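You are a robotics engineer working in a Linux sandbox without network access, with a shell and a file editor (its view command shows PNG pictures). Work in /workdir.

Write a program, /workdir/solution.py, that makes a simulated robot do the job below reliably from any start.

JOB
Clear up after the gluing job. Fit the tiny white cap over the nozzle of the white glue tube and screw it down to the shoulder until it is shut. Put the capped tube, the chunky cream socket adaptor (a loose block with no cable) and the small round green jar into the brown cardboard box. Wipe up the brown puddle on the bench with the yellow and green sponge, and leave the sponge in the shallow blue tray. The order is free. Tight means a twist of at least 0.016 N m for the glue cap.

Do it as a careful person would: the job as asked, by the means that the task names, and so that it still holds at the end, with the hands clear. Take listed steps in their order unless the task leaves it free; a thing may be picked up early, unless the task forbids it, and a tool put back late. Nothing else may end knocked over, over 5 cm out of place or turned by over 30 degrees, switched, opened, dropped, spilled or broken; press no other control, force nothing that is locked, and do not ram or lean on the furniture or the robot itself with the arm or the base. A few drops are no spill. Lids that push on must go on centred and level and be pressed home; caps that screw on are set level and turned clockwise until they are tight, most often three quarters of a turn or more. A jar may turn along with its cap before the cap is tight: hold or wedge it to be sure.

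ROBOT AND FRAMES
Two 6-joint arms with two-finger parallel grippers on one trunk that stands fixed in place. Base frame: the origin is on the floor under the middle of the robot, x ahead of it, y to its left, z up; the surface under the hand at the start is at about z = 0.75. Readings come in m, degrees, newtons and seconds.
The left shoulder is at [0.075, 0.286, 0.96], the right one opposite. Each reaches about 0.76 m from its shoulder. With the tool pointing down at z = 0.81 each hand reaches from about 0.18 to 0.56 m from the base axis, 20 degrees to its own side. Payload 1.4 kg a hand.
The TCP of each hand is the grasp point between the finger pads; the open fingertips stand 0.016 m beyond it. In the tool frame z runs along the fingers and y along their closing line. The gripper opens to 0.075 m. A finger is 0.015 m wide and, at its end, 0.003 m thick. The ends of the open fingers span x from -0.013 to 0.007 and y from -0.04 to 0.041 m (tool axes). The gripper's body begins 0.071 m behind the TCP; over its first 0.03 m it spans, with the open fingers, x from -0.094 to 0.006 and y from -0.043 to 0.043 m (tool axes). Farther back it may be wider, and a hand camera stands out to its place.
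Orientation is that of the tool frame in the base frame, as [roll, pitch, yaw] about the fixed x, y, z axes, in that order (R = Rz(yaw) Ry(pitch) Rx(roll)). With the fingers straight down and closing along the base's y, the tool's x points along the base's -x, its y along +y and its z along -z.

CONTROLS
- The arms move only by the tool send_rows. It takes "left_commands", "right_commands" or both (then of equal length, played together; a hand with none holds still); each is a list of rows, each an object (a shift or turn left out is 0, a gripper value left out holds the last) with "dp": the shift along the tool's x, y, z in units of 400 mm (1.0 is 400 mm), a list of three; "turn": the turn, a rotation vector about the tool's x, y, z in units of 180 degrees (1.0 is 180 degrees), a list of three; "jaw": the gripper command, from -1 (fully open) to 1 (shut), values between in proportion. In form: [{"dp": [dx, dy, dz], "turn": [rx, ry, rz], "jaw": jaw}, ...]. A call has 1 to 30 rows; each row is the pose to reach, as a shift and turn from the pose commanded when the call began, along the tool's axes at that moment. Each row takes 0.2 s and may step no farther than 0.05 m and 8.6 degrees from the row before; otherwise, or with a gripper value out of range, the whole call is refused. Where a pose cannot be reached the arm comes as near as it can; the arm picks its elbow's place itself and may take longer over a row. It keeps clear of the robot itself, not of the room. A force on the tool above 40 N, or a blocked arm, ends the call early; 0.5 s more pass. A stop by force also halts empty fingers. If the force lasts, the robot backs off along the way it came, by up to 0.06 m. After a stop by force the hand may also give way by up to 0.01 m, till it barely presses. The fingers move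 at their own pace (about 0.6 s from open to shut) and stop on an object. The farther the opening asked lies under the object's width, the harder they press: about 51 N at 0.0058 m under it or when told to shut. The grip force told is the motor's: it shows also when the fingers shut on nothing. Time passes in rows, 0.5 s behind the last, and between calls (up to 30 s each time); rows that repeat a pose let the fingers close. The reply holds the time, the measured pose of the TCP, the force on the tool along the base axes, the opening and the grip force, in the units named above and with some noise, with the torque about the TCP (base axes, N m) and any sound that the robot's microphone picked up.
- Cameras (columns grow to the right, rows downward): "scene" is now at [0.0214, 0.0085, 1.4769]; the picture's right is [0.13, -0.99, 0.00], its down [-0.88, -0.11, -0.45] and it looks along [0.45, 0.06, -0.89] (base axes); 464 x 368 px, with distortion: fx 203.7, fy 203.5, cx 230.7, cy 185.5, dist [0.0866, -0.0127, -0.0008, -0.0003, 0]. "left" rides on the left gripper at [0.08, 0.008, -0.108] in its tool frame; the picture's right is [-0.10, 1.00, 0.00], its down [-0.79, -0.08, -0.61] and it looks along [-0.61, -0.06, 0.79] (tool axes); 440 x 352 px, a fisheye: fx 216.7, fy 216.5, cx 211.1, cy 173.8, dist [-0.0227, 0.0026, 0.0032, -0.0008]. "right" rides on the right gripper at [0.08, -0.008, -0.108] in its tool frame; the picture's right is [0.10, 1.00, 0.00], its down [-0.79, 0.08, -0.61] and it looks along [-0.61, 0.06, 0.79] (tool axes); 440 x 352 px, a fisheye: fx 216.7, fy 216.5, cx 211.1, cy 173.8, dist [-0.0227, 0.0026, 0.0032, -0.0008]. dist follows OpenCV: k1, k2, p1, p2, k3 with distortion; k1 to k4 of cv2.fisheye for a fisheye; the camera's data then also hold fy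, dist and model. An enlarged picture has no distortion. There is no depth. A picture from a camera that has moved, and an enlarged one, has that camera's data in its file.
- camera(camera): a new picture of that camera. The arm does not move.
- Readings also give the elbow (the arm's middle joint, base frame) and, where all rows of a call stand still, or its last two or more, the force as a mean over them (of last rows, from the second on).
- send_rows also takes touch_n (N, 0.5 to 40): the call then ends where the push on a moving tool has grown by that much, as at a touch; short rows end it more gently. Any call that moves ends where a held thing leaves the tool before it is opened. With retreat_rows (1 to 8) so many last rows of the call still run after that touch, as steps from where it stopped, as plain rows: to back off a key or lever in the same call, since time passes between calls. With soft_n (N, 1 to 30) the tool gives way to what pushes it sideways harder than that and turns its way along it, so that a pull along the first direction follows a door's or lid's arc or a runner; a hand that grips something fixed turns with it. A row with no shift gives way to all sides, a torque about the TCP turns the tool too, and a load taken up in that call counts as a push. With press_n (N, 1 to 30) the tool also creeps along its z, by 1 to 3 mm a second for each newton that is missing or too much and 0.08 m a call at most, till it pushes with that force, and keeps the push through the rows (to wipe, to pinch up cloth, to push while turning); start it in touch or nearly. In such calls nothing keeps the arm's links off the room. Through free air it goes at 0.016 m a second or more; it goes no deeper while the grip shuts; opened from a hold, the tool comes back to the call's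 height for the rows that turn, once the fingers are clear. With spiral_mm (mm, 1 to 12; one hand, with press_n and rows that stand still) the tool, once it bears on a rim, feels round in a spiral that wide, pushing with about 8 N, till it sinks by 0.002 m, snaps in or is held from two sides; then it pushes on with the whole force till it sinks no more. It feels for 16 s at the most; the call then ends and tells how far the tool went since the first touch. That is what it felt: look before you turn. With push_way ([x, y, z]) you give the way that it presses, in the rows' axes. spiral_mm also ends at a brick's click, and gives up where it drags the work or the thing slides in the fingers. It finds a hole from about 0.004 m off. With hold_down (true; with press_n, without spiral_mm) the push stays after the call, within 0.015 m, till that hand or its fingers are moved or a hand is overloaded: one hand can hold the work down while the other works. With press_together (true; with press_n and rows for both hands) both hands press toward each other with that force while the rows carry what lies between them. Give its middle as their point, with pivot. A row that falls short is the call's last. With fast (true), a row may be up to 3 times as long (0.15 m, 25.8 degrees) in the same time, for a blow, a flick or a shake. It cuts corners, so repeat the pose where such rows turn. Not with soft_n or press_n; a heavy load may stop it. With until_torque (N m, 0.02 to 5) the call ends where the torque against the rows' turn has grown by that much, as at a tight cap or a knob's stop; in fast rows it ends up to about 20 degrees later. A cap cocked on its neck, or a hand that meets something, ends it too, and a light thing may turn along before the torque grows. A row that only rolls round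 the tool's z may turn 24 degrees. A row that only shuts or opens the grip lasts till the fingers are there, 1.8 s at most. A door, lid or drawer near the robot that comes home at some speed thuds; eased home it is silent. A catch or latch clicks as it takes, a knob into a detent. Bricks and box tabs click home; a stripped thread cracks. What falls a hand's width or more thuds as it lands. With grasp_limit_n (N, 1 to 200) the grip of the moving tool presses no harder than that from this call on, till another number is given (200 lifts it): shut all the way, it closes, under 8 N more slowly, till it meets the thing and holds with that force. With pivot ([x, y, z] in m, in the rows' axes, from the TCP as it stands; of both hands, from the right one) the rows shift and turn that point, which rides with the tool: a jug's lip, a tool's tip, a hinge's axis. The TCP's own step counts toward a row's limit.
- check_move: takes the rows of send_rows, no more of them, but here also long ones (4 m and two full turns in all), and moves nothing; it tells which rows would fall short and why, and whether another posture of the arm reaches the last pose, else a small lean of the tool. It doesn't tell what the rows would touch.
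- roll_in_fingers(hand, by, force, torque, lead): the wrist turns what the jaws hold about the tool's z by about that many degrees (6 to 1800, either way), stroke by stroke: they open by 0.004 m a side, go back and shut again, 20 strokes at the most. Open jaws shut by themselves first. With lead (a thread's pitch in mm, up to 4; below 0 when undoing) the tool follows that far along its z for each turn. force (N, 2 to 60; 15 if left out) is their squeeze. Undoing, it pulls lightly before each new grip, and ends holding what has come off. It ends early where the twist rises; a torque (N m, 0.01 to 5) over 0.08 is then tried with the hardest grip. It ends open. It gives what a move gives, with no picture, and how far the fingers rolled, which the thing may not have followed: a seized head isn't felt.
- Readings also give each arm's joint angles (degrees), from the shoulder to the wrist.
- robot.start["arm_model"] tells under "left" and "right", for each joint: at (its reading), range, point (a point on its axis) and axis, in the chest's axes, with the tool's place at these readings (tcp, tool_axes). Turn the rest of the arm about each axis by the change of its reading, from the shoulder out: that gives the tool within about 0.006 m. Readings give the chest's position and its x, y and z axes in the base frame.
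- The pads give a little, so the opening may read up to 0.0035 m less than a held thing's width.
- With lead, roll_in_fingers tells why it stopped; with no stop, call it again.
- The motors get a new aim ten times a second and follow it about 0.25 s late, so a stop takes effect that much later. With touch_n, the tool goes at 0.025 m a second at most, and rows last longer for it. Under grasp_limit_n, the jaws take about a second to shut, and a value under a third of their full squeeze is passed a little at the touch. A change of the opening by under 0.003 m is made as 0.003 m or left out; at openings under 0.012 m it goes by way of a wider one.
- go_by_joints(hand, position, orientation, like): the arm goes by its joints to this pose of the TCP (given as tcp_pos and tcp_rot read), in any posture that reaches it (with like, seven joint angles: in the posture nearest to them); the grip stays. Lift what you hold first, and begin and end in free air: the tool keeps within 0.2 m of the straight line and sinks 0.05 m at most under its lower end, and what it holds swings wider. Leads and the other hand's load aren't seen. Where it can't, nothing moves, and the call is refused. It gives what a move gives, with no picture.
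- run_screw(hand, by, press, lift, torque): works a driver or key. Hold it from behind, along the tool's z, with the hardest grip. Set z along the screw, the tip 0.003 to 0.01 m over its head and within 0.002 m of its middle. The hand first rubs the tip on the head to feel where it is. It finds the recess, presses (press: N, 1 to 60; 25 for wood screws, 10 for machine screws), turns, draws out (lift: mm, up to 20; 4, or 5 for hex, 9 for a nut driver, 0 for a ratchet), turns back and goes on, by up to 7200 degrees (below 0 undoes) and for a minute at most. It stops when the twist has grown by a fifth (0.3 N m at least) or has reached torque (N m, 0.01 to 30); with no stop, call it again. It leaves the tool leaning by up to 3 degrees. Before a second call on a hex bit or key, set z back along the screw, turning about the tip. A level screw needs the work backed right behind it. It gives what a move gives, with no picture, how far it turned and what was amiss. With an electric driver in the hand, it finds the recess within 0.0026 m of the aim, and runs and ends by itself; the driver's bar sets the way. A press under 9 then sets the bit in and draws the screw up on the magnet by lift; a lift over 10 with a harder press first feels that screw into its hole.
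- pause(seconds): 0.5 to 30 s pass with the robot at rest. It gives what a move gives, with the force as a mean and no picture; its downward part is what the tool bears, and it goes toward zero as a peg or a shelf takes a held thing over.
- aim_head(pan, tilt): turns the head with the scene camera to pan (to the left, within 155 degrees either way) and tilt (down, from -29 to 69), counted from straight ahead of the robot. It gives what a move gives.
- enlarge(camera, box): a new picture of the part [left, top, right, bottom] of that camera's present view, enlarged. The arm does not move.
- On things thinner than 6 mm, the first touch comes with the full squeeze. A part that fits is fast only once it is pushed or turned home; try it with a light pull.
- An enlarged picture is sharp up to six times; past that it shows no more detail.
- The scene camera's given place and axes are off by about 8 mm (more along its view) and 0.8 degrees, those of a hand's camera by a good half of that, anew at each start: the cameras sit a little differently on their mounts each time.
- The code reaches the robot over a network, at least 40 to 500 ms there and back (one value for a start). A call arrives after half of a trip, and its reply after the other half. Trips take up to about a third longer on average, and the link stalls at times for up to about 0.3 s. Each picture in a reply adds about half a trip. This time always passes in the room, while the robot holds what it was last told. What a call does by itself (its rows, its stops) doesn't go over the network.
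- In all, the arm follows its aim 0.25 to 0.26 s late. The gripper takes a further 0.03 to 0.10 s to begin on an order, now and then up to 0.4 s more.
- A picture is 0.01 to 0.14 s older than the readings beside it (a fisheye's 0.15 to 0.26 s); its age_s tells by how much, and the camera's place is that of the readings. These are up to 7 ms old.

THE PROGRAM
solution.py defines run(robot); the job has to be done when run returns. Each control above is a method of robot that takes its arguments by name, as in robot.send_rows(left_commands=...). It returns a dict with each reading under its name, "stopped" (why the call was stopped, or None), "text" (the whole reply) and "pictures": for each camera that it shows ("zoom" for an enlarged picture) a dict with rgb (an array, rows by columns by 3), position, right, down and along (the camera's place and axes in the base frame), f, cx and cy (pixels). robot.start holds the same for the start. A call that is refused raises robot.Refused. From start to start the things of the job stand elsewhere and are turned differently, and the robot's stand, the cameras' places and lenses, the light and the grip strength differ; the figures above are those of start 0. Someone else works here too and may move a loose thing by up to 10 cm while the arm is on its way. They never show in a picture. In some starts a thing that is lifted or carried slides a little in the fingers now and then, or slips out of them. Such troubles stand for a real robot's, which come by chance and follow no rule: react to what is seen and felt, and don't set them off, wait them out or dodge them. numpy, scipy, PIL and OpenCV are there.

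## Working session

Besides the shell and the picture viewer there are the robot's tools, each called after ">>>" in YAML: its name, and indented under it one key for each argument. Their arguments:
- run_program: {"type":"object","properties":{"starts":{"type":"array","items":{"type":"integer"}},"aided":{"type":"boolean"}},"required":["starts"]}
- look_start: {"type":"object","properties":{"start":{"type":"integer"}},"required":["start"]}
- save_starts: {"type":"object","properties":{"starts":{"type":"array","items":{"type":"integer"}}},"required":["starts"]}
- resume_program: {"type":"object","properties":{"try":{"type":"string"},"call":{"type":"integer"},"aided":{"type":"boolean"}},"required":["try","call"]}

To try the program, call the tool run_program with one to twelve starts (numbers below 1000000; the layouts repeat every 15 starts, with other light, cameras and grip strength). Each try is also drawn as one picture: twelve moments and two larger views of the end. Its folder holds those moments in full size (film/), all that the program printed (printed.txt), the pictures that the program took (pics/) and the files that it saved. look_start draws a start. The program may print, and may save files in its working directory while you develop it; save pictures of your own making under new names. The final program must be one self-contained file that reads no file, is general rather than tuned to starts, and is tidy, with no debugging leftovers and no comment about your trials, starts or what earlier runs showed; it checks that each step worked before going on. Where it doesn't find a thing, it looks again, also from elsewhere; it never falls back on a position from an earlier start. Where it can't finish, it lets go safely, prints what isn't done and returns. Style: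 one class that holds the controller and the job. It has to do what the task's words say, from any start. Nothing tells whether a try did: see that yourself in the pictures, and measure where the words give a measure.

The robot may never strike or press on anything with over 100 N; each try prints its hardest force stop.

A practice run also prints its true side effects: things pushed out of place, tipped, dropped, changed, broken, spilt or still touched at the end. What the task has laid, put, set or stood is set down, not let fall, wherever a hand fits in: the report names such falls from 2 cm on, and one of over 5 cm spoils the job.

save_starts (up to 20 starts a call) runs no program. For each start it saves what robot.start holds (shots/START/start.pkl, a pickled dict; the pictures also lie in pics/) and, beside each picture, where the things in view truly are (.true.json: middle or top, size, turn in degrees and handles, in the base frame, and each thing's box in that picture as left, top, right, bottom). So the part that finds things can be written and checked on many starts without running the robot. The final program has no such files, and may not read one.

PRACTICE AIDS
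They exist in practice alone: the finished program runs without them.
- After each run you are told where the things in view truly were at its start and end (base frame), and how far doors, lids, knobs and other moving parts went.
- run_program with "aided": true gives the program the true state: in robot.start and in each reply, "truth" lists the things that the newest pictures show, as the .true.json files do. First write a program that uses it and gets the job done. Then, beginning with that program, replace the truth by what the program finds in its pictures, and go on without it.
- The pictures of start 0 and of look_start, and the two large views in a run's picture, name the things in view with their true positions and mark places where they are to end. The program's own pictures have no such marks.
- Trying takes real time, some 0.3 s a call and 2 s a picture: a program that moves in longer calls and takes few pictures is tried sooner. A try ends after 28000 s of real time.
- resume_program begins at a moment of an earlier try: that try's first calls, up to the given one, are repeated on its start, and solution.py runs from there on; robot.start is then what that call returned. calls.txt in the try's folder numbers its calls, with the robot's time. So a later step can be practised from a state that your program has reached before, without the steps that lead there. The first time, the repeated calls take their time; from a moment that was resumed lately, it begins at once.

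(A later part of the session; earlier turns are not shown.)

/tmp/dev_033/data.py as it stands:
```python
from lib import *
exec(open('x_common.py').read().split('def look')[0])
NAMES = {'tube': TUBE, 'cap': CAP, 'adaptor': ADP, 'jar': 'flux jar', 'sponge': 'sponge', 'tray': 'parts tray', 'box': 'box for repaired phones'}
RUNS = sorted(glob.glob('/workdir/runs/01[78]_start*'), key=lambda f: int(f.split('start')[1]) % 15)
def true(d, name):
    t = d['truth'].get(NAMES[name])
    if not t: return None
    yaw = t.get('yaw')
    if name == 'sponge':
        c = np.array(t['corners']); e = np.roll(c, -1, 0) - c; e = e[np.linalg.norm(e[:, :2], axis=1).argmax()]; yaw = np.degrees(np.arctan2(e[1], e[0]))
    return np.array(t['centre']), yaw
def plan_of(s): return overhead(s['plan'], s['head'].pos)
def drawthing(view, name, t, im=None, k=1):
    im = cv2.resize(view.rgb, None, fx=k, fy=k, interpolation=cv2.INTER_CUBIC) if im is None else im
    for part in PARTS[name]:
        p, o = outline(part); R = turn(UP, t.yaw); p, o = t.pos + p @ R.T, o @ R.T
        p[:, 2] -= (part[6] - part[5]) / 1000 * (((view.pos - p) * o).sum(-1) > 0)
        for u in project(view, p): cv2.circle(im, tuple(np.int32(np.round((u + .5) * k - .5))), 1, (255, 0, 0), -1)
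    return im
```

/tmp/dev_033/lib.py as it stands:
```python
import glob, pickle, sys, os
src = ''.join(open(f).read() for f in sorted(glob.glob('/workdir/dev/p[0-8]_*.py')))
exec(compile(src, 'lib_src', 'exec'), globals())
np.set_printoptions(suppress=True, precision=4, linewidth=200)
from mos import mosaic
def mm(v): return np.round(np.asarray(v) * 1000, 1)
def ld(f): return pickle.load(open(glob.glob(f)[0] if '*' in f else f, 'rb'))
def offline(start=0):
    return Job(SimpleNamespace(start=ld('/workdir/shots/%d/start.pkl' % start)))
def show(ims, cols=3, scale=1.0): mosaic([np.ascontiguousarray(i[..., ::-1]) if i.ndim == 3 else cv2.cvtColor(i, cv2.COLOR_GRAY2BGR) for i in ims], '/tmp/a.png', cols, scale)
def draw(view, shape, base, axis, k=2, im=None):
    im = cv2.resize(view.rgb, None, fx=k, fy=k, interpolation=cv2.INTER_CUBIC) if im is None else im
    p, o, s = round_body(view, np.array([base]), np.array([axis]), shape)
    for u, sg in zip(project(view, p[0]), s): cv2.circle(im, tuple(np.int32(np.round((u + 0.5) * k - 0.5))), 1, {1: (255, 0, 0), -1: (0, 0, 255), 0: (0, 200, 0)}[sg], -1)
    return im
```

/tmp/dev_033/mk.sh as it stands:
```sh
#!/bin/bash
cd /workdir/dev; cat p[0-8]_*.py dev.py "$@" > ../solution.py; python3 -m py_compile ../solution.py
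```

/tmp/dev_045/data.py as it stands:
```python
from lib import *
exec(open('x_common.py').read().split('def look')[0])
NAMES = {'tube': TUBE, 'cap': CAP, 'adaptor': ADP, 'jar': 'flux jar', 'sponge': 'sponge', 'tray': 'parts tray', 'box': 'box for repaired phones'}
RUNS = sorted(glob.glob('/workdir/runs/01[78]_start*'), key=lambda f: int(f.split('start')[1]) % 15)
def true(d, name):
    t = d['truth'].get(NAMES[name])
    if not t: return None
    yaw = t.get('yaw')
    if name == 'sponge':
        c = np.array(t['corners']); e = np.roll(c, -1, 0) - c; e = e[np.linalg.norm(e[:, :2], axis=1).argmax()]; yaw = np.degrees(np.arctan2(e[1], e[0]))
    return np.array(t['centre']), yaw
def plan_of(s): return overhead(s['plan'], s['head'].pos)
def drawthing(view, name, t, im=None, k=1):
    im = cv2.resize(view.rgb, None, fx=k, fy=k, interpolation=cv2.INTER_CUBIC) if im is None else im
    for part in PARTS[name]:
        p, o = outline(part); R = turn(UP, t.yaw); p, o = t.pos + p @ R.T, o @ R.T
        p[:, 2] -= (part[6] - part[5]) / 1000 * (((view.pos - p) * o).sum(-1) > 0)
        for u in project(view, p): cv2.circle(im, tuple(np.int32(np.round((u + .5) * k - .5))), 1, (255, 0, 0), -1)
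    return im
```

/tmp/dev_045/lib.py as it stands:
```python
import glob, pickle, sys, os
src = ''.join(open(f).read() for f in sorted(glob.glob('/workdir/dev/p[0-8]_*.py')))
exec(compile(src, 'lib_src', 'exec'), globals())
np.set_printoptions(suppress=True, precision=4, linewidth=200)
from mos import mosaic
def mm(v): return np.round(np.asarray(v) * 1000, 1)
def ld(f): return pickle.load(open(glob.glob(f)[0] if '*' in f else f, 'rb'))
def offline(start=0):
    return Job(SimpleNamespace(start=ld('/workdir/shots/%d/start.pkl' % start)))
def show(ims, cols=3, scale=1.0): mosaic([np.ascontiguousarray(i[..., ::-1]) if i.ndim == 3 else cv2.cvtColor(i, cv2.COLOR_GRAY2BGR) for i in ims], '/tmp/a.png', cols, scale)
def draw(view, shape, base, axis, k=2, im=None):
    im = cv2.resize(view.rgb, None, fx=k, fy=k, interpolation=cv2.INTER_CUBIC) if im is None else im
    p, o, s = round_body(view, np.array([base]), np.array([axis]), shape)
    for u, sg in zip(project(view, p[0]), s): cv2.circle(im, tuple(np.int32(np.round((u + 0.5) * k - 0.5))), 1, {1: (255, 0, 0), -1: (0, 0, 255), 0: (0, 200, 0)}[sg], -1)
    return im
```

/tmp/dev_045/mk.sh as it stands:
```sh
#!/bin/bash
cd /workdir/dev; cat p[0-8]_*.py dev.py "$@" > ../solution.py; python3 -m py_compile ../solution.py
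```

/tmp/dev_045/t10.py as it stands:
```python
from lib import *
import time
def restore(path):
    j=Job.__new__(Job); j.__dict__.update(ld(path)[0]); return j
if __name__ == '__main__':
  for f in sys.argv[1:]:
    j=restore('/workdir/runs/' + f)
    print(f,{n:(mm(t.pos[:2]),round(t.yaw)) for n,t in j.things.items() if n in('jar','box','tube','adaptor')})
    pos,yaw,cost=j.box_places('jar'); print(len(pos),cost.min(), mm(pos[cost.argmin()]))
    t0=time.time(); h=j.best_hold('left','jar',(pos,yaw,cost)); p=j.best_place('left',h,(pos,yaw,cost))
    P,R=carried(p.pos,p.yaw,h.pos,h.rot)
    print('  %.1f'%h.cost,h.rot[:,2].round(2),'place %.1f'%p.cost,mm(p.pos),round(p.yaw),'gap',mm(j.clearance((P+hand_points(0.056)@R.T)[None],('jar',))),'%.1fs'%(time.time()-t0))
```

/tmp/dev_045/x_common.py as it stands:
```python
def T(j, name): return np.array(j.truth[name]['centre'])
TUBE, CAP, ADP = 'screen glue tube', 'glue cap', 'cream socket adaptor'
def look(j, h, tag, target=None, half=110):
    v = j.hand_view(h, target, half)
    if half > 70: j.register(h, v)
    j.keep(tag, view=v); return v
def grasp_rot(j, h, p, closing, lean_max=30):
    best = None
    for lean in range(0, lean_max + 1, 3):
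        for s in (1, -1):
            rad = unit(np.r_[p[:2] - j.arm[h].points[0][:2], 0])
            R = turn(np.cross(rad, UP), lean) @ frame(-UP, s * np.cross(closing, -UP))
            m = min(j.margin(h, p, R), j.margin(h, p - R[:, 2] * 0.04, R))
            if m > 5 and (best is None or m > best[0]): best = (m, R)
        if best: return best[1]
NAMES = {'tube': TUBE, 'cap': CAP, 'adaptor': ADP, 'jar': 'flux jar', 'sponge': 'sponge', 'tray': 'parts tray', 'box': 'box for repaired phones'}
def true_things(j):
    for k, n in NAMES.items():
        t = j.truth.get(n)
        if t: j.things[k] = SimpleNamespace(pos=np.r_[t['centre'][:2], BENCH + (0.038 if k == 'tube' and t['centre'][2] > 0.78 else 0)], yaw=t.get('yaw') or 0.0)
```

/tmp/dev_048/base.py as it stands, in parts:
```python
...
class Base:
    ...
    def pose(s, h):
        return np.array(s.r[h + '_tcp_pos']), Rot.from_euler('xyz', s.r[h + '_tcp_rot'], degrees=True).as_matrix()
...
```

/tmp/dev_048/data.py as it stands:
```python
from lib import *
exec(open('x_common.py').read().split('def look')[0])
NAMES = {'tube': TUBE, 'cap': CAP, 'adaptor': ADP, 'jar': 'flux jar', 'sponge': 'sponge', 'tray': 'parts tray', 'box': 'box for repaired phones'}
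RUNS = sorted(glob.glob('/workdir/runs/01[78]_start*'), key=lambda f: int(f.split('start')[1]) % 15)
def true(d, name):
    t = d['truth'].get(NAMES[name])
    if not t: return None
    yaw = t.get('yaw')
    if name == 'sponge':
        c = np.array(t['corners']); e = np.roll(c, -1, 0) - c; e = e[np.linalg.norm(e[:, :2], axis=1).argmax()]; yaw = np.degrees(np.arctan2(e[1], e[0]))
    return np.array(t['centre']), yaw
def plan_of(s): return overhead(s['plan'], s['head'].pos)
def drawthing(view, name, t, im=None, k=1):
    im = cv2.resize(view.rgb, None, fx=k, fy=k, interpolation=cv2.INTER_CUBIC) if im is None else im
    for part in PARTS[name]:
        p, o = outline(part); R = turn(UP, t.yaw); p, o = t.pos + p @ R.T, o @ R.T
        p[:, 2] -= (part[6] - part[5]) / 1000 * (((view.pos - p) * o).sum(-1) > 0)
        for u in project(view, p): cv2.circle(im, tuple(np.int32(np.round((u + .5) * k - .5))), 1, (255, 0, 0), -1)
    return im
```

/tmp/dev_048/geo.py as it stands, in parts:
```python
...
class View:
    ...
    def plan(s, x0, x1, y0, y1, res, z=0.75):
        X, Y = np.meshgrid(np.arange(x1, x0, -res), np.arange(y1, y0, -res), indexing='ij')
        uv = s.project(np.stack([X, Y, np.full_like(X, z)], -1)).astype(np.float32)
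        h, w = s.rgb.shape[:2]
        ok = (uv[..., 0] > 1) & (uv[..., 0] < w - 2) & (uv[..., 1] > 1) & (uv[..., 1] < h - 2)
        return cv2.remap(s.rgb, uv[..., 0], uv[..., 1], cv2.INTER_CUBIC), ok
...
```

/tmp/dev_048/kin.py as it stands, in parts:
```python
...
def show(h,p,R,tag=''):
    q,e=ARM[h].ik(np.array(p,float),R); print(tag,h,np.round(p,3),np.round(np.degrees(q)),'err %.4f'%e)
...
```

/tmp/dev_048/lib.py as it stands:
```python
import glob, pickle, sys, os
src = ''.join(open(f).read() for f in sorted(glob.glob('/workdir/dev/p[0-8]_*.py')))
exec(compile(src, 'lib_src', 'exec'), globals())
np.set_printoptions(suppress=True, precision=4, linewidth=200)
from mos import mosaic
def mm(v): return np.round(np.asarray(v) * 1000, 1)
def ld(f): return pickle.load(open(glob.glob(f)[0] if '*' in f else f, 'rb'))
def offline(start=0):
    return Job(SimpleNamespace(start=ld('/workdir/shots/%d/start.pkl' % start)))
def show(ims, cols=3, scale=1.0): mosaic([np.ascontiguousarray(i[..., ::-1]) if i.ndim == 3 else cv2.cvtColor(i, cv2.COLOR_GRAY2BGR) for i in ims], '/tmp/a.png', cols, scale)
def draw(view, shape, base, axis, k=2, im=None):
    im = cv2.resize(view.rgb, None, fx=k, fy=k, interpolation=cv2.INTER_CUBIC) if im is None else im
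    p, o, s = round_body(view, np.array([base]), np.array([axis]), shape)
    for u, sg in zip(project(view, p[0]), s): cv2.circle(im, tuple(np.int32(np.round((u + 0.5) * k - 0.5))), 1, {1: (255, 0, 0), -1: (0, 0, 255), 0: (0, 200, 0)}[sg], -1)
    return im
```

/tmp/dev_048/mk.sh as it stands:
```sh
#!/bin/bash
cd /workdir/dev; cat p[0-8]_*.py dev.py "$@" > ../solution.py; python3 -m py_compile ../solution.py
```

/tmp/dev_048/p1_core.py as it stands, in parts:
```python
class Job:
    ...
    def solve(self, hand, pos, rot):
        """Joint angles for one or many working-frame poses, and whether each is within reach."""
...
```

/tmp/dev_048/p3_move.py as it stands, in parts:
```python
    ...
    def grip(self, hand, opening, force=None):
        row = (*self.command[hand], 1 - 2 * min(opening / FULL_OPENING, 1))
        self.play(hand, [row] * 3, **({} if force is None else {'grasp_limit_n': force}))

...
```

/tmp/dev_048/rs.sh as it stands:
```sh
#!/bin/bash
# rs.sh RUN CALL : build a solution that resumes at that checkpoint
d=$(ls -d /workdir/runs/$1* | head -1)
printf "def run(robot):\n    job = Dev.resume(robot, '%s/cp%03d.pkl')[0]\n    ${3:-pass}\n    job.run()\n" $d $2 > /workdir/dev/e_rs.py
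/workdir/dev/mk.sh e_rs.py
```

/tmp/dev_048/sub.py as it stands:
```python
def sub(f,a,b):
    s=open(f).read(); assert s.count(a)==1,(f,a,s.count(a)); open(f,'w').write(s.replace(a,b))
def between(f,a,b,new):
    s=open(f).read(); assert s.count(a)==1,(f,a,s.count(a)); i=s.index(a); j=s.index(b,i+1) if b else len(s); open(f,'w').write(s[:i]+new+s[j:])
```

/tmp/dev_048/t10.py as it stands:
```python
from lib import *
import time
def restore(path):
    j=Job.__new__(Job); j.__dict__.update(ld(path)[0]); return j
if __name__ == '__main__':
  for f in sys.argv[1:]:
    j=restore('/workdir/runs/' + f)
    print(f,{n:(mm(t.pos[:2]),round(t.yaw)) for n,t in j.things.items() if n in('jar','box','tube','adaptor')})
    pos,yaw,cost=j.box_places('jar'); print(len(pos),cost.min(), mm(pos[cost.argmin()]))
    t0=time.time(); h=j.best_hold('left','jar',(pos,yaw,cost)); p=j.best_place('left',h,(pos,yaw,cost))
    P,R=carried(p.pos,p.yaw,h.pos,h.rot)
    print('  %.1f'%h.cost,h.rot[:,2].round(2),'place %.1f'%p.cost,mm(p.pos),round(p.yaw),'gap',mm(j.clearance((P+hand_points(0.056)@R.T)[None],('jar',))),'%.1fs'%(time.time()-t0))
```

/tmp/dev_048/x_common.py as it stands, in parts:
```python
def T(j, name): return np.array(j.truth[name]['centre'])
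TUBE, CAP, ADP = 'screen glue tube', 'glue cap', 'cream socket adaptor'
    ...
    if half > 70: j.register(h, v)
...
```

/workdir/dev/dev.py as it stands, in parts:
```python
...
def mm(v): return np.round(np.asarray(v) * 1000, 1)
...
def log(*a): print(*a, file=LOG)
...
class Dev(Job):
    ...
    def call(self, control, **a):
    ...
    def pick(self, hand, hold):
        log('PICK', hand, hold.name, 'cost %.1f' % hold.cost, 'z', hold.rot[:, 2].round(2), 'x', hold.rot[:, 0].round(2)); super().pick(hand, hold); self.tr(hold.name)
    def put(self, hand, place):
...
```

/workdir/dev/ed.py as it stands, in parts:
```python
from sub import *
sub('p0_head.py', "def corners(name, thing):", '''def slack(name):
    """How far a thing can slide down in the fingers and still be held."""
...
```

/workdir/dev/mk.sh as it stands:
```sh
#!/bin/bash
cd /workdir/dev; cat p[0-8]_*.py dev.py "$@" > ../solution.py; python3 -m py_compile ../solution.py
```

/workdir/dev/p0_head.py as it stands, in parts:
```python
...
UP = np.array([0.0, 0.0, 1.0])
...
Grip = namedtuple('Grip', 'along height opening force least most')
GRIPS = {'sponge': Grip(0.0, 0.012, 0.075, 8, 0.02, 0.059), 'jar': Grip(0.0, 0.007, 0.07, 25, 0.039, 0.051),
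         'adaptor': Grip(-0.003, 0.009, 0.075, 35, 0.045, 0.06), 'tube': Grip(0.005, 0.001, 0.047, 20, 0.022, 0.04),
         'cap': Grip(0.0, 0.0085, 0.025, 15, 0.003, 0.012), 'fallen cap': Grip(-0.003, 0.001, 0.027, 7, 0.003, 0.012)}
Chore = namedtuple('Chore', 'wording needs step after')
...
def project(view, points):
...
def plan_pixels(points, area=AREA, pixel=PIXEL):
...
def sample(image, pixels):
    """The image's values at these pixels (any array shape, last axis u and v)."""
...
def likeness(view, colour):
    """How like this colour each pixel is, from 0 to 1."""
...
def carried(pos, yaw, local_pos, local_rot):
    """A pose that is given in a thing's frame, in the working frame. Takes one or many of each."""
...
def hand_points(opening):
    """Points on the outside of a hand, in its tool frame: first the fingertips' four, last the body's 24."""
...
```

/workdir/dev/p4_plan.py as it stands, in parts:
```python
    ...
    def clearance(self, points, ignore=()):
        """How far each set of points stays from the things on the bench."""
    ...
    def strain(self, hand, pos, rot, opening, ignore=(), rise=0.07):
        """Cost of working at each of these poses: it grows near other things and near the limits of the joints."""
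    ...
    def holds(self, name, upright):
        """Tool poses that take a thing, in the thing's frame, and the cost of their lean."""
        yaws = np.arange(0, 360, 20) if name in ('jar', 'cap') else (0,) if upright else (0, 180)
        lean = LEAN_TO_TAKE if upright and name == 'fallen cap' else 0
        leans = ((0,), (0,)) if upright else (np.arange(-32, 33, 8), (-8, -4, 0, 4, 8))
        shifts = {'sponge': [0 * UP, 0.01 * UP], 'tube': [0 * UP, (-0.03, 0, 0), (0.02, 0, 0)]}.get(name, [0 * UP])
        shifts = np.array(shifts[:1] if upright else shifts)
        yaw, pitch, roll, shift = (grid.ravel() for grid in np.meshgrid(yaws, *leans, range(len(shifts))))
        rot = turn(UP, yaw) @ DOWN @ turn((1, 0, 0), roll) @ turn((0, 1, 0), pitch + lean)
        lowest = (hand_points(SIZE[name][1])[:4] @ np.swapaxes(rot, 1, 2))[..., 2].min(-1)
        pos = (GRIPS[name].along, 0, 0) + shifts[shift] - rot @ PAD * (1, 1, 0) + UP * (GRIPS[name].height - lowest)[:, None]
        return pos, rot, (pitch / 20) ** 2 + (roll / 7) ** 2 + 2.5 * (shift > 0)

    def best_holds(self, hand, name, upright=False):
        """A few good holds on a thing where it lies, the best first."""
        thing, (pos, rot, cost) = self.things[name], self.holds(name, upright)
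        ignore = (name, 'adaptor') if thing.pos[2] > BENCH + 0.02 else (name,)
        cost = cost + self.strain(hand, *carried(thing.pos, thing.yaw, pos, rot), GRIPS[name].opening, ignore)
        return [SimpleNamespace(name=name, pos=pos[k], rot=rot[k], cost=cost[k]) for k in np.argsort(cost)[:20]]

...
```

```bash
cd /workdir/dev; python3 - <<'E'
from data import *
d = '/workdir/runs/053_start53/'
s = ld(d + 'k241_survey.pkl'); plan = plan_of(s); u = np.int32(plan_pixels(np.array([0.572, -0.4, 0])))
a = cv2.resize(plan.rgb[u[1] - 100:u[1] + 100, u[0] - 100:u[0] + 100], (440, 440))
show([a, cv2.resize(ld(d + 'k246_r.pkl')['view'].rgb, (440, 440)), cv2.resize(ld(d + 'k249_r.pkl')['view'].rgb, (440, 440))]) if os.path.exists(d + 'k246_r.pkl') else show([a] + [cv2.resize(ld(f)['view'].rgb, (440, 440)) for f in sorted(glob.glob(d + 'k24[3-9]_r.pkl'))])
E
```

```text
(no output)
```

View /tmp/a.png

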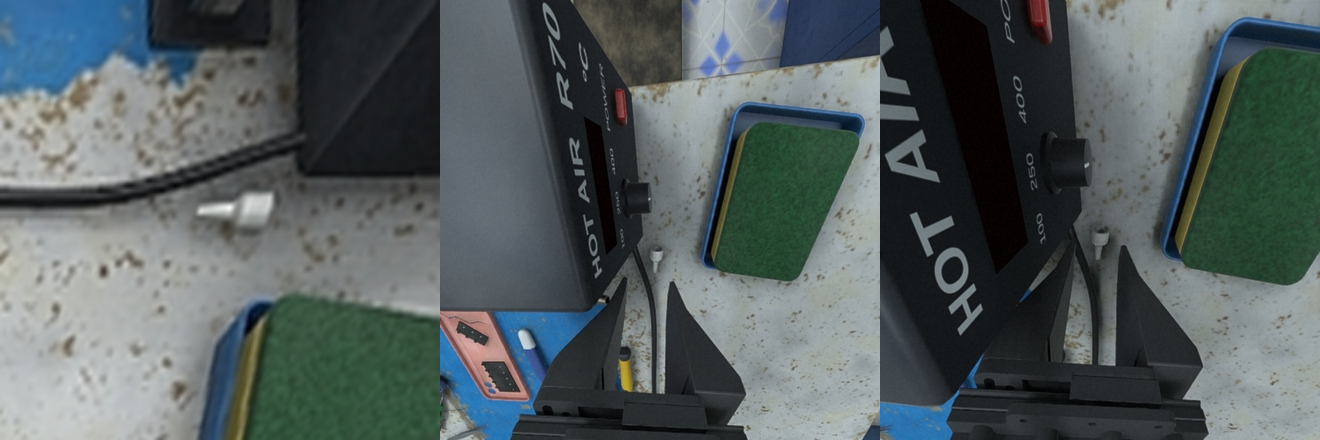

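```bash
cd /workdir/dev; cat > q.py <<'E'
from sub import *
sub('p4_plan.py', "        yaws = np.arange(0, 360, 20) if name in ('jar', 'cap') else (0,) if upright else (0, 180)\n",
 "        yaws = np.arange(0, 360, {'jar': 20, 'cap': 20, 'fallen cap': 90}.get(name, 180))\n        yaws = yaws[:1] if upright and name != 'cap' else yaws\n")
sub('p4_plan.py', """        cost = cost + self.strain(hand, *carried(thing.pos, thing.yaw, pos, rot), GRIPS[name].opening, ignore)
""", """        where, axes = carried(thing.pos, thing.yaw, pos, rot)
        cost = cost + self.strain(hand, where, axes, GRIPS[name].opening, ignore)
        if name == 'fallen cap':  # it may have rolled up to a cable
            tips = where[:, None] + hand_points(GRIPS[name].opening)[:4] @ np.swapaxes(axes, 1, 2)
            cost += 4 * (sample(self.room, plan_pixels(tips)) < 0.001).mean(1)
""")
sub('p0_head.py', "'fallen cap': Grip(-0.003, 0.001, 0.027, 7, 0.003, 0.012)", "'fallen cap': Grip(-0.003, 0.001, 0.036, 7, 0.003, 0.022)")
E
python3 q.py; ./rs.sh 053_start53 235; grep checkpoint ../runs/053_start53/log.txt | tr '\n' ' '
```

```text
checkpoint 20 checkpoint 62 checkpoint 87 checkpoint 118 checkpoint 171 checkpoint 184 checkpoint 207 checkpoint 235 checkpoint 265 checkpoint 292 checkpoint 319 
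```

>>> resume_program:
  try: "053_start53"
  call: 235

```text
start 53: the program ran to its end; ended at 656 s after 96 calls; force stops 0; side effects: air flex is still touched; picture: runs/054_start53/film.png
truly, at the start (base frame, m): screen glue tube middle [0.5, -0.109, 0.796], turned 89.0 degrees; box for repaired phones middle [0.413, 0.293, 0.78], turned -27.0 degrees; cream socket adaptor middle [0.5, -0.114, 0.769], turned 90.0 degrees; flux jar middle [0.52, 0.02, 0.762], turned 90.0 degrees; sponge middle [0.379, -0.367, 0.766]; parts tray top [0.479, -0.441, 0.751], turned -102.0 degrees; green flux lid middle [0.52, 0.02, 0.771], turned 90.0 degrees; parts tray middle [0.479, -0.441, 0.759], turned -100.0 degrees; yellow screwdriver middle [0.613, -0.228, 0.756], turned 87.0 degrees; hot air heat knob middle [0.569, -0.452, 0.808], turned to -0.0 degrees (shut -120.0, open 120.0); red screwdriver middle [0.636, -0.238, 0.756], turned 98.0 degrees; hot air station flex middle [0.613, -0.082, 0.757]; hot air station plug middle [0.61, 0.15, 0.783], turned 90.0 degrees; hot air station middle [0.645, -0.466, 0.817], turned -90.0 degrees
truly, at the end (base frame, m): screen glue tube middle [0.411, 0.047, 0.758], turned -148.0 degrees; box for repaired phones middle [0.413, 0.293, 0.78], turned -27.0 degrees; cream socket adaptor middle [0.364, 0.281, 0.772], turned -116.0 degrees; flux jar middle [0.442, 0.235, 0.765], turned -30.0 degrees; sponge middle [0.479, -0.437, 0.768]; parts tray top [0.479, -0.44, 0.751], turned -102.0 degrees; glue cap middle [0.568, -0.393, 0.754], turned -39.0 degrees; hot air heat knob middle [0.569, -0.452, 0.808], turned to 0.0 degrees (shut -120.0, open 120.0); parts tray middle [0.479, -0.44, 0.759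], turned -100.0 degrees; hot air switch middle [0.574, -0.495, 0.807], turned to 12.0 degrees (shut 12.0, open -12.0); hot air station middle [0.645, -0.466, 0.817], turned -90.0 degrees; hot air cradle middle [0.699, -0.389, 0.78], turned 91.0 degrees; hot air handpiece middle [0.692, -0.388, 0.794], turned -179.0 degrees; yellow screwdriver middle [0.613, -0.228, 0.756], turned 87.0 degrees; red screwdriver middle [0.636, -0.238, 0.756], turned 98.0 degrees; board brush middle [0.725, -0.22, 0.758], turned 94.0 degrees
truly, parts that move: hot air heat knob turns from -120 (shut) to 120 (open) degrees: -0 at the start, -0 to -0 on the way, 0 at the end; soldering station switch turns from 12 (shut) to -12 (open) degrees: 12 at the start, 12 to 12 on the way, 12 at the end; hot air switch turns from 12 (shut) to -12 (open) degrees: 12 at the start, 12 to 12 on the way, 12 at the end
Setback: the fingers have missed the fallen cap
Setback: the fingers have missed the fallen cap
Setback: the fingers have missed the fallen cap
Setback: something is in the way at the fallen cap
```

```bash
cd /workdir/dev; python3 sm.py 054
```

```text
054_start53 ('331', '656') R:fal(4.8) 
    !!#258 [attempt close_tube stand_cap_up within_reach pick pick] the fingers have missed the fallen
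    R:fal(4.8) 
    !!#285 [attempt close_tube stand_cap_up within_reach pick pick] the fingers have missed the fallen
    R:fal(4.8) 
    !!#312 [attempt close_tube stand_cap_up within_reach pick pick] the fingers have missed the fallen
    R:fal(5.2) 
    !!#331 [attempt close_tube stand_cap_up within_reach pick pick] something is in the way at the fallen
    | low {} | wet 0 packed [adaptor jar]
```

```bash
cd /workdir/dev; grep PICK ../runs/054_start53/log.txt | cut -c1-100; cat > q.py <<'E'
from t10 import *
j = restore('/workdir/runs/053_start53/cp265.pkl'); name = 'fallen cap'; t = j.things[name]
pos, rot, cost = j.holds(name, False); P, R = carried(t.pos, t.yaw, pos, rot)
st = j.strain('right', P, R, 0.036, (name,)); tips = P[:, None] + hand_points(0.036)[:4] @ np.swapaxes(R, 1, 2); room = sample(j.room, plan_pixels(tips))
gap = j.clearance(P[:, None] + hand_points(0.036) @ np.swapaxes(R, 1, 2), (name,))
yaw = np.round(np.degrees(np.arctan2(rot[:, 1, 1], rot[:, 0, 1])) / 90) % 4
for y in range(4):
    k = np.flatnonzero(yaw == y); k = k[(cost + st)[k].argmin()]; print(y, R[k][:, 0].round(2), R[k][:, 2].round(2), cost[k].round(1), st[k].round(1), mm(room[k]), mm(gap[k]), np.degrees(j.solve('right', P[k], R[k])[0]).round())
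E
python3 q.py
```

```text
PICK right fallen cap cost 4.8 z [-0.14 -0.14 -0.98] x [-0.99  0.02  0.14]
PICK right fallen cap cost 4.8 z [-0.14 -0.14 -0.98] x [-0.99  0.02  0.14]
PICK right fallen cap cost 4.8 z [-0.14 -0.14 -0.98] x [-0.99  0.02  0.14]
PICK right fallen cap cost 5.2 z [ 0.   -0.14 -0.99] x [-1.  0.  0.]
0 [-0.95  0.12 -0.28] [ 0.27 -0.04 -0.96] 0.6 8.0 [ 2.5 10.9  0.   8.1] 0.0 [-11.  60.  63.  41.  90.  -4.]
1 [-0.15 -0.98  0.14] [ 0.12 -0.16 -0.98] 1.5 0.4 [12.6  3.9  0.   0. ] 12.4 [ -4.  58.  69.  44.  98. -87.]
2 [ 0.98 -0.11  0.14] [ 0.12 -0.15 -0.98] 1.5 206.9 [ 7.9  0.  11.   2. ] 1.7 [-21.  56.  75.  43.  77. 116.]
3 [0.13 0.99 0.  ] [ 0.07 -0.01 -1.  ] 0.3 8.3 [ 0.   0.   4.4 13.4] 0.0 [-17.  66.  52.  59.  90.  81.]
```

```bash
cd /workdir/dev; cat > q.py <<'E'
from sub import *
sub('p4_plan.py', "        yaws = np.arange(0, 360, {'jar': 20, 'cap': 20, 'fallen cap': 90}.get(name, 180))\n        yaws = yaws[:1] if upright and name != 'cap' else yaws\n",
 "        yaws = np.arange(0, 360, 20) if name in ('jar', 'cap') else (0,) if upright else (0, 180)\n")
between('p4_plan.py', "        shifts = {'sponge'", "        yaw, pitch", "        shifts = np.array([(0, 0, 0)] + ([] if upright else OTHER_HOLDS.get(name, [])), float)\n")
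sub('p0_head.py', "Chore = ", "OTHER_HOLDS = {'sponge': [(0, 0, 0.01)], 'tube': [(-0.03, 0, 0), (0.02, 0, 0)], 'fallen cap': [(0, 0.007, 0), (0, -0.007, 0)]}\nChore = ")
sub('p4_plan.py', "            cost += 4 * (sample(self.room, plan_pixels(tips)) < 0.001).mean(1)\n", "            cost += 10 * sample(cv2.dilate(likeness(self.plan, 'black'), np.ones((3, 3))), project(self.plan, tips + UP * 0.004)).mean(1)\n")
sub('p0_head.py', "Grip(-0.003, 0.001, 0.036, 7, 0.003, 0.022)", "Grip(-0.003, 0.001, 0.029, 7, 0.003, 0.012)")
sub('dev.py', "'x', hold.rot[:, 0].round(2));", "'x', hold.rot[:, 0].round(2), mm(hold.pos));")
E
python3 q.py; ./rs.sh 053_start53 235; cat > q.py <<'E'
from t10 import *
j = restore('/workdir/runs/053_start53/cp265.pkl')
for h in j.best_holds('right', 'fallen cap')[:4]: print(mm(h.pos), h.rot[:, 2].round(2), h.cost)
E
python3 q.py
```

```text
[-2.   7.8 16.6] [ 0.   -0.07 -1.  ] 6.065345350356359
[-0.3  7.8 17. ] [-0.14 -0.07 -0.99] 6.075652842239337
[ 1.3  7.8 17.1] [-0.28 -0.07 -0.96] 6.842384284722775
[-2.   0.8 16.6] [ 0.   -0.07 -1.  ] 7.150213873718525
```

>>> resume_program:
  try: "053_start53"
  call: 235

```text
start 53: the program ran to its end; ended at 870 s after 254 calls; force stops 0; side effects: none; picture: runs/055_start53/film.png
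truly, at the start (base frame, m): screen glue tube middle [0.5, -0.109, 0.796], turned 89.0 degrees; box for repaired phones middle [0.413, 0.293, 0.78], turned -27.0 degrees; cream socket adaptor middle [0.5, -0.114, 0.769], turned 90.0 degrees; flux jar middle [0.52, 0.02, 0.762], turned 90.0 degrees; sponge middle [0.379, -0.367, 0.766]; parts tray top [0.479, -0.441, 0.751], turned -102.0 degrees; green flux lid middle [0.52, 0.02, 0.771], turned 90.0 degrees; parts tray middle [0.479, -0.441, 0.759], turned -100.0 degrees; yellow screwdriver middle [0.613, -0.228, 0.756], turned 87.0 degrees; hot air heat knob middle [0.569, -0.452, 0.808], turned to -0.0 degrees (shut -120.0, open 120.0); red screwdriver middle [0.636, -0.238, 0.756], turned 98.0 degrees; hot air station flex middle [0.613, -0.082, 0.757]; hot air station plug middle [0.61, 0.15, 0.783], turned 90.0 degrees; hot air station middle [0.645, -0.466, 0.817], turned -90.0 degrees
truly, at the end (base frame, m): screen glue tube middle [0.424, 0.332, 0.761], turned 152.0 degrees; box for repaired phones middle [0.413, 0.293, 0.78], turned -27.0 degrees; cream socket adaptor middle [0.364, 0.281, 0.772], turned -116.0 degrees; flux jar middle [0.442, 0.235, 0.765], turned -30.0 degrees; sponge middle [0.479, -0.437, 0.768]; parts tray top [0.479, -0.44, 0.751], turned -102.0 degrees; parts tray middle [0.479, -0.44, 0.759], turned -100.0 degrees; glue cap middle [0.478, 0.303, 0.769], turned -119.0 degrees; green flux lid middle [0.442, 0.235, 0.774], turned -30.0 degrees; hot air heat knob middle [0.569, -0.452, 0.808], turned to 0.0 degrees (shut -120.0, open 120.0)
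truly, parts that move: hot air heat knob turns from -120 (shut) to 120 (open) degrees: -0 at the start, -0 to -0 on the way, 0 at the end; hot air switch turns from 12 (shut) to -12 (open) degrees: 12 at the start, 12 to 12 on the way, 12 at the end; soldering station switch turns from 12 (shut) to -12 (open) degrees: 12 at the start, 12 to 12 on the way, 12 at the end; iron heat knob turns from -120 (shut) to 120 (open) degrees: 0 at the start, 0 to 0 on the way, 0 at the end
```

```bash
cd /workdir/dev; python3 sm.py 055
```

```text
055_start53 ('486', '869') R:fal(7.8) R:fal R:fal L:tub R:cap s1.7 s1.1 s1.1 s0.6 w6.8:90 w9.9:70 w9.9:70 w9.9:70 w9.9:67* w9.9:3* w10.3:5* | low {} | wet 0 packed [adaptor jar tube]
```

```bash
cd /workdir/dev; cat > e16.py <<'E'
MAX_SETBACKS = 10
class Drop(Dev):
    def glide(self, hand, *poses, **o):
        load = self.load[hand]
        if load and len(poses) > 3 and o.get('step') == 0.04:
            key = load.name + ('+' if load.name == 'tube' and self.tight else '-' if load.name == 'tube' and hand == 'left' else '')
            if key in self.drops:
                self.drops.remove(key); n = self.rnd.integers(2, len(poses) + 1)
                super().glide(hand, *poses[:n], **o)
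                log('SEEK DROP', key, np.int32(mm(self.pose(hand)[0])))
                self.grip(hand, 0.075); self.call('pause', seconds=1); self.grip(hand, 0)
                raise RuntimeError('forced drop')
        return super().glide(hand, *poses, **o)
def run(robot):
    job = Drop(robot); job.rnd = np.random.default_rng(int(job.state['right_tcp_pos'][0] * 1e4))
    job.drops = list(job.rnd.choice(['sponge', 'tube-', 'tube+', 'adaptor', 'jar'], 3, replace=False))
    job.run()
E
./mk.sh e16.py
```

```text
(no output)
```

>>> run_program:
  starts: [0,2,5,9,10,12]
  aided: true

```text
start 0: the program ran to its end; ended at 647 s after 364 calls; force stops 0; side effects: glue was dropped, not set down; screen glue tube was let fall 11 cm into its place; picture: runs/056_start0/film.png
truly, at the start (base frame, m): screen glue tube middle [0.5, -0.058, 0.796], turned 89.0 degrees; box for repaired phones middle [0.429, 0.378, 0.78], turned 37.0 degrees; cream socket adaptor middle [0.5, -0.064, 0.769], turned 90.0 degrees; flux jar middle [0.52, 0.07, 0.762], turned 90.0 degrees; sponge middle [0.402, -0.338, 0.766]; parts tray top [0.52, -0.29, 0.751], turned 88.0 degrees; green flux lid middle [0.52, 0.07, 0.771], turned 90.0 degrees; parts tray middle [0.52, -0.29, 0.759], turned 90.0 degrees; yellow screwdriver middle [0.613, -0.178, 0.756], turned 87.0 degrees; hot air heat knob middle [0.569, -0.402, 0.808], turned to -0.0 degrees (shut -120.0, open 120.0); hot air station flex middle [0.613, -0.032, 0.757]; red screwdriver middle [0.636, -0.188, 0.756], turned 98.0 degrees; hot air station plug middle [0.61, 0.2, 0.783], turned 90.0 degrees; hot air switch middle [0.574, -0.445, 0.807], turned to 12.0 degrees (shut 12.0, open -12.0)
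truly, at the end (base frame, m): screen glue tube middle [0.41, 0.387, 0.761], turned 127.0 degrees; box for repaired phones middle [0.431, 0.385, 0.78], turned 35.0 degrees; cream socket adaptor middle [0.493, 0.397, 0.772], turned 125.0 degrees; flux jar middle [0.453, 0.449, 0.765], turned -80.0 degrees; sponge middle [0.519, -0.288, 0.768]; parts tray top [0.52, -0.29, 0.751], turned 88.0 degrees; green flux lid middle [0.453, 0.449, 0.774], turned -80.0 degrees; hot air heat knob middle [0.569, -0.402, 0.808], turned to -0.0 degrees (shut -120.0, open 120.0); soldering station plug middle [0.61, 0.491, 0.783], turned 90.0 degrees; parts tray middle [0.52, -0.29, 0.759], turned 90.0 degrees; black phone charger middle [0.61, 0.394, 0.792], turned 90.0 degrees
truly, parts that move: hot air heat knob turns from -120 (shut) to 120 (open) degrees: -0 at the start, -0 to -0 on the way, -0 at the end; hot air switch turns from 12 (shut) to -12 (open) degrees: 12 at the start, 12 to 12 on the way, 12 at the end; iron heat knob turns from -120 (shut) to 120 (open) degrees: 0 at the start, 0 to 0 on the way, 0 at the end
Setback: forced drop
Setback: forced drop
Setback: the left hand stopped: stopped in row 4 (left hand): the held thing left the tool; the commanded pose is now the measured one
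Setback: the adaptor is not where it was

start 2: the program ran to its end; ended at 654 s after 389 calls; force stops 0; side effects: flux was dropped, not set down; flux jar was let fall 8 cm into its place; picture: runs/056_start2/film.png
truly, at the start (base frame, m): screen glue tube middle [0.5, -0.058, 0.796], turned 89.0 degrees; box for repaired phones middle [0.44, 0.312, 0.78], turned 7.0 degrees; cream socket adaptor middle [0.5, -0.064, 0.769], turned 90.0 degrees; flux jar middle [0.52, 0.07, 0.762], turned 90.0 degrees; sponge middle [0.408, -0.319, 0.766]; parts tray top [0.52, -0.29, 0.751], turned 88.0 degrees; green flux lid middle [0.52, 0.07, 0.771], turned 90.0 degrees; parts tray middle [0.52, -0.29, 0.759], turned 90.0 degrees; yellow screwdriver middle [0.613, -0.178, 0.756], turned 87.0 degrees; hot air heat knob middle [0.569, -0.402, 0.808], turned to -0.0 degrees (shut -120.0, open 120.0); hot air station flex middle [0.613, -0.032, 0.757]; red screwdriver middle [0.636, -0.188, 0.756], turned 98.0 degrees; hot air station plug middle [0.61, 0.2, 0.783], turned 90.0 degrees; grey phone battery middle [0.645, 0.05, 0.753], turned 172.0 degrees
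truly, at the end (base frame, m): screen glue tube middle [0.366, 0.4, 0.761], turned 97.0 degrees; box for repaired phones middle [0.415, 0.39, 0.78], turned 7.0 degrees; cream socket adaptor middle [0.442, 0.416, 0.772], turned -173.0 degrees; flux jar middle [0.421, 0.355, 0.765], turned -103.0 degrees; sponge middle [0.521, -0.288, 0.768]; parts tray top [0.521, -0.29, 0.751], turned 88.0 degrees; glue cap middle [0.375, 0.339, 0.769], turned 8.0 degrees; green flux lid middle [0.421, 0.355, 0.774], turned -103.0 degrees; hot air heat knob middle [0.569, -0.402, 0.808], turned to -0.0 degrees (shut -120.0, open 120.0); soldering station plug middle [0.61, 0.491, 0.783], turned 90.0 degrees; black phone charger middle [0.61, 0.394, 0.792], turned 90.0 degrees; parts tray middle [0.521, -0.29, 0.759], turned 90.0 degrees
truly, parts that move: hot air heat knob turns from -120 (shut) to 120 (open) degrees: -0 at the start, -0 to -0 on the way, -0 at the end; hot air switch turns from 12 (shut) to -12 (open) degrees: 12 at the start, 12 to 12 on the way, 12 at the end; soldering station switch turns from 12 (shut) to -12 (open) degrees: 12 at the start, 12 to 12 on the way, 12 at the end; iron heat knob turns from -120 (shut) to 120 (open) degrees: 0 at the start, 0 to 0 on the way, 0 at the end
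Setback: forced drop
Setback: forced drop
Setback: forced drop

start 5: the program ran to its end; ended at 851 s after 432 calls; force stops 0; side effects: sponge was laid on the spill, not wiped over it; picture: runs/056_start5/film.png
truly, at the start (base frame, m): screen glue tube middle [0.5, -0.058, 0.796], turned 89.0 degrees; box for repaired phones middle [0.391, 0.372, 0.78], turned 174.0 degrees; cream socket adaptor middle [0.5, -0.064, 0.769], turned 90.0 degrees; flux jar middle [0.52, 0.07, 0.762], turned 90.0 degrees; sponge middle [0.353, -0.268, 0.766]; parts tray top [0.476, -0.4, 0.751], turned -28.0 degrees; green flux lid middle [0.52, 0.07, 0.771], turned 90.0 degrees; parts tray middle [0.476, -0.4, 0.759], turned -26.0 degrees; yellow screwdriver middle [0.613, -0.178, 0.756], turned 87.0 degrees; hot air heat knob middle [0.569, -0.402, 0.808], turned to -0.0 degrees (shut -120.0, open 120.0); hot air station plug middle [0.61, 0.2, 0.783], turned 90.0 degrees; red screwdriver middle [0.636, -0.188, 0.756], turned 98.0 degrees; hot air station flex middle [0.613, -0.032, 0.757]
truly, at the end (base frame, m): screen glue tube middle [0.435, 0.386, 0.76], turned -95.0 degrees; box for repaired phones middle [0.391, 0.372, 0.78], turned 174.0 degrees; cream socket adaptor middle [0.35, 0.35, 0.772], turned -96.0 degrees; flux jar middle [0.352, 0.426, 0.765], turned 96.0 degrees; sponge middle [0.477, -0.402, 0.768]; parts tray top [0.477, -0.4, 0.751], turned -28.0 degrees; green flux lid middle [0.352, 0.426, 0.774], turned 96.0 degrees; glue cap middle [0.43, 0.325, 0.769], turned 170.0 degrees; parts tray middle [0.477, -0.4, 0.759], turned -26.0 degrees; hot air heat knob middle [0.569, -0.402, 0.808], turned to -0.0 degrees (shut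 -120.0, open 120.0); soldering station plug middle [0.61, 0.491, 0.783], turned 90.0 degrees; black phone charger middle [0.61, 0.394, 0.792], turned 90.0 degrees
truly, parts that move: hot air heat knob turns from -120 (shut) to 120 (open) degrees: -0 at the start, -0 to -0 on the way, -0 at the end; hot air switch turns from 12 (shut) to -12 (open) degrees: 12 at the start, 12 to 12 on the way, 12 at the end; iron heat knob turns from -120 (shut) to 120 (open) degrees: 0 at the start, 0 to 0 on the way, 0 at the end
Setback: forced drop
Setback: the right hand has no way to take the sponge
Setback: forced drop
Setback: forced drop

start 9: the program ran to its end; ended at 1244 s after 627 calls; force stops 0; side effects: flux was dropped, not set down; flux jar was let fall 7 cm into its place; picture: runs/056_start9/film.png
truly, at the start (base frame, m): screen glue tube middle [0.55, -0.059, 0.796], turned 89.0 degrees; box for repaired phones middle [0.496, 0.306, 0.78], turned -8.0 degrees; cream socket adaptor middle [0.55, -0.064, 0.769], turned 90.0 degrees; flux jar middle [0.57, 0.07, 0.762], turned 90.0 degrees; sponge middle [0.455, -0.369, 0.766]; parts tray top [0.57, -0.29, 0.751], turned 88.0 degrees; parts tray middle [0.57, -0.29, 0.759], turned 90.0 degrees; green flux lid middle [0.57, 0.07, 0.771], turned 90.0 degrees; hot air heat knob middle [0.619, -0.402, 0.808], turned to -0.0 degrees (shut -120.0, open 120.0); yellow screwdriver middle [0.663, -0.178, 0.756], turned 87.0 degrees; red screwdriver middle [0.686, -0.188, 0.756], turned 98.0 degrees
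truly, at the end (base frame, m): screen glue tube middle [0.478, 0.34, 0.761], turned 172.0 degrees; box for repaired phones middle [0.496, 0.308, 0.78], turned -7.0 degrees; cream socket adaptor middle [0.451, 0.285, 0.772], turned 174.0 degrees; flux jar middle [0.548, 0.122, 0.772], turned 52.0 degrees; sponge middle [0.565, -0.285, 0.768]; parts tray top [0.567, -0.289, 0.751], turned 88.0 degrees; glue cap middle [0.539, 0.333, 0.769], turned 83.0 degrees; hot air heat knob middle [0.619, -0.402, 0.808], turned to -0.0 degrees (shut -120.0, open 120.0)
truly, parts that move: hot air heat knob turns from -120 (shut) to 120 (open) degrees: -0 at the start, -0 to -0 on the way, -0 at the end; hot air switch turns from 12 (shut) to -12 (open) degrees: 12 at the start, 12 to 12 on the way, 12 at the end; soldering station switch turns from 12 (shut) to -12 (open) degrees: 12 at the start, 12 to 12 on the way, 12 at the end; iron heat knob turns from -120 (shut) to 120 (open) degrees: 0 at the start, 0 to 0 on the way, 0 at the end
Setback: forced drop
Setback: forced drop
Setback: forced drop
Setback: the jar is not found
Setback: the jar is not found
Setback: the jar is not found
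Setback: the jar is not found
Setback: the jar is not found
Setback: the jar is not found
Setback: the jar is not found
Setback: the jar is not found

start 10: the program ran to its end; ended at 1168 s after 609 calls; force stops 0; side effects: glue was dropped, not set down; screen glue tube was let fall 7 cm into its place; picture: runs/056_start10/film.png
truly, at the start (base frame, m): screen glue tube middle [0.5, -0.059, 0.796], turned 89.0 degrees; box for repaired phones middle [0.465, 0.361, 0.78], turned 94.0 degrees; cream socket adaptor middle [0.5, -0.064, 0.769], turned 90.0 degrees; flux jar middle [0.52, 0.07, 0.762], turned 90.0 degrees; sponge middle [0.413, -0.347, 0.766]; parts tray top [0.52, -0.29, 0.751], turned 88.0 degrees; green flux lid middle [0.52, 0.07, 0.771], turned 90.0 degrees; parts tray middle [0.52, -0.29, 0.759], turned 90.0 degrees; hot air heat knob middle [0.569, -0.402, 0.808], turned to -0.0 degrees (shut -120.0, open 120.0); hot air station plug middle [0.61, 0.2, 0.783], turned 90.0 degrees; yellow screwdriver middle [0.613, -0.178, 0.756], turned 87.0 degrees; hot air station flex middle [0.613, -0.032, 0.757]
truly, at the end (base frame, m): screen glue tube middle [0.516, 0.04, 0.757], turned 8.0 degrees; box for repaired phones middle [0.465, 0.361, 0.78], turned 94.0 degrees; cream socket adaptor middle [0.441, 0.324, 0.772], turned -176.0 degrees; flux jar middle [0.486, 0.418, 0.765], turned -72.0 degrees; sponge middle [0.519, -0.286, 0.768]; parts tray top [0.52, -0.29, 0.751], turned 88.0 degrees; glue cap middle [0.577, 0.048, 0.766], turned -76.0 degrees; hot air station flex middle [0.613, -0.032, 0.757]; grey phone battery middle [0.645, 0.05, 0.753], turned 172.0 degrees; hot air station plug middle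 [0.61, 0.2, 0.783], turned 90.0 degrees; blue phone battery middle [0.705, 0.025, 0.753], turned -160.0 degrees; yellow screwdriver middle [0.613, -0.178, 0.756], turned 87.0 degrees; charging hub plug middle [0.61, 0.297, 0.783], turned 90.0 degrees; red screwdriver middle [0.636, -0.188, 0.756], turned 98.0 degrees; board brush middle [0.725, -0.17, 0.758], turned 94.0 degrees; steel power unit middle [0.83, 0.161, 0.786], turned 107.0 degrees
truly, parts that move: hot air heat knob turns from -120 (shut) to 120 (open) degrees: -0 at the start, -0 to -0 on the way, -0 at the end; hot air switch turns from 12 (shut) to -12 (open) degrees: 12 at the start, 12 to 12 on the way, 12 at the end; iron heat knob turns from -120 (shut) to 120 (open) degrees: 0 at the start, 0 to 0 on the way, 0 at the end; soldering station switch turns from 12 (shut) to -12 (open) degrees: 12 at the start, 12 to 12 on the way, 12 at the end
Setback: forced drop
Setback: the left hand stopped: stopped in row 3 (left hand): the held thing left the tool; the commanded pose is now the measured one
Setback: forced drop
Setback: forced drop
Setback: the left hand has no way to take the tube
Setback: the left hand has no way to take the tube
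Setback: the tube is not where it was
Setback: the tube is not where it was
Setback: the tube is not where it was
Setback: the tube is not where it was
Setback: the tube is not where it was

start 12: the program ran to its end; ended at 973 s after 571 calls; force stops 0; side effects: glue was dropped, not set down; screen glue tube was let fall 10 cm into its place; picture: runs/056_start12/film.png
truly, at the start (base frame, m): screen glue tube middle [0.45, -0.109, 0.796], turned 89.0 degrees; box for repaired phones middle [0.344, 0.188, 0.78], turned 70.0 degrees; cream socket adaptor middle [0.45, -0.114, 0.769], turned 90.0 degrees; flux jar middle [0.47, 0.02, 0.762], turned 90.0 degrees; sponge middle [0.337, -0.417, 0.766]; parts tray top [0.47, -0.34, 0.751], turned 88.0 degrees; glue cap middle [0.45, -0.22, 0.76], turned 90.0 degrees; parts tray middle [0.47, -0.34, 0.759], turned 90.0 degrees; black phone charger middle [0.56, 0.344, 0.792], turned 90.0 degrees; soldering station plug middle [0.56, 0.441, 0.783], turned 90.0 degrees; hot air heat knob middle [0.519, -0.452, 0.808], turned to -0.0 degrees (shut -120.0, open 120.0); charging hub plug middle [0.56, 0.247, 0.783], turned 90.0 degrees; yellow screwdriver middle [0.563, -0.228, 0.756], turned 87.0 degrees; hot air switch middle [0.524, -0.495, 0.807], turned to 12.0 degrees (shut 12.0, open -12.0); red screwdriver middle [0.586, -0.238, 0.756], turned 98.0 degrees; soldering station flex middle [0.619, 0.493, 0.766]
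truly, at the end (base frame, m): screen glue tube middle [0.349, 0.172, 0.761], turned 156.0 degrees; box for repaired phones middle [0.344, 0.188, 0.78], turned 70.0 degrees; cream socket adaptor middle [0.378, 0.23, 0.772], turned 160.0 degrees; flux jar middle [0.464, 0.165, 0.772], turned 154.0 degrees; sponge middle [0.471, -0.338, 0.768]; parts tray top [0.47, -0.34, 0.751], turned 88.0 degrees; hot air heat knob middle [0.519, -0.452, 0.808], turned to -0.0 degrees (shut -120.0, open 120.0); parts tray middle [0.47, -0.34, 0.759], turned 90.0 degrees; soldering station plug middle [0.56, 0.441, 0.783], turned 90.0 degrees; hot air station middle [0.595, -0.466, 0.817], turned -90.0 degrees; black phone charger middle [0.56, 0.344, 0.792], turned 90.0 degrees; soldering station switch middle [0.562, 0.593, 0.779], turned to 12.0 degrees (shut 12.0, open -12.0); iron heat knob middle [0.557, 0.634, 0.78], turned to 0.0 degrees (shut -120.0, open 120.0); glue cap middle [0.405, 0.147, 0.769], turned 110.0 degrees
truly, parts that move: hot air heat knob turns from -120 (shut) to 120 (open) degrees: -0 at the start, -0 to -0 on the way, -0 at the end; hot air switch turns from 12 (shut) to -12 (open) degrees: 12 at the start, 12 to 12 on the way, 12 at the end; iron heat knob turns from -120 (shut) to 120 (open) degrees: 0 at the start, 0 to 0 on the way, 0 at the end; soldering station switch turns from 12 (shut) to -12 (open) degrees: 12 at the start, 12 to 12 on the way, 12 at the end
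Setback: forced drop
Setback: forced drop
Setback: forced drop
Setback: the jar is not found
Setback: the jar is not found
Setback: the jar is not found
Setback: the jar is not found
Setback: the jar is not found
Setback: the jar is not found
Setback: the jar is not found
Setback: the jar is not found
```

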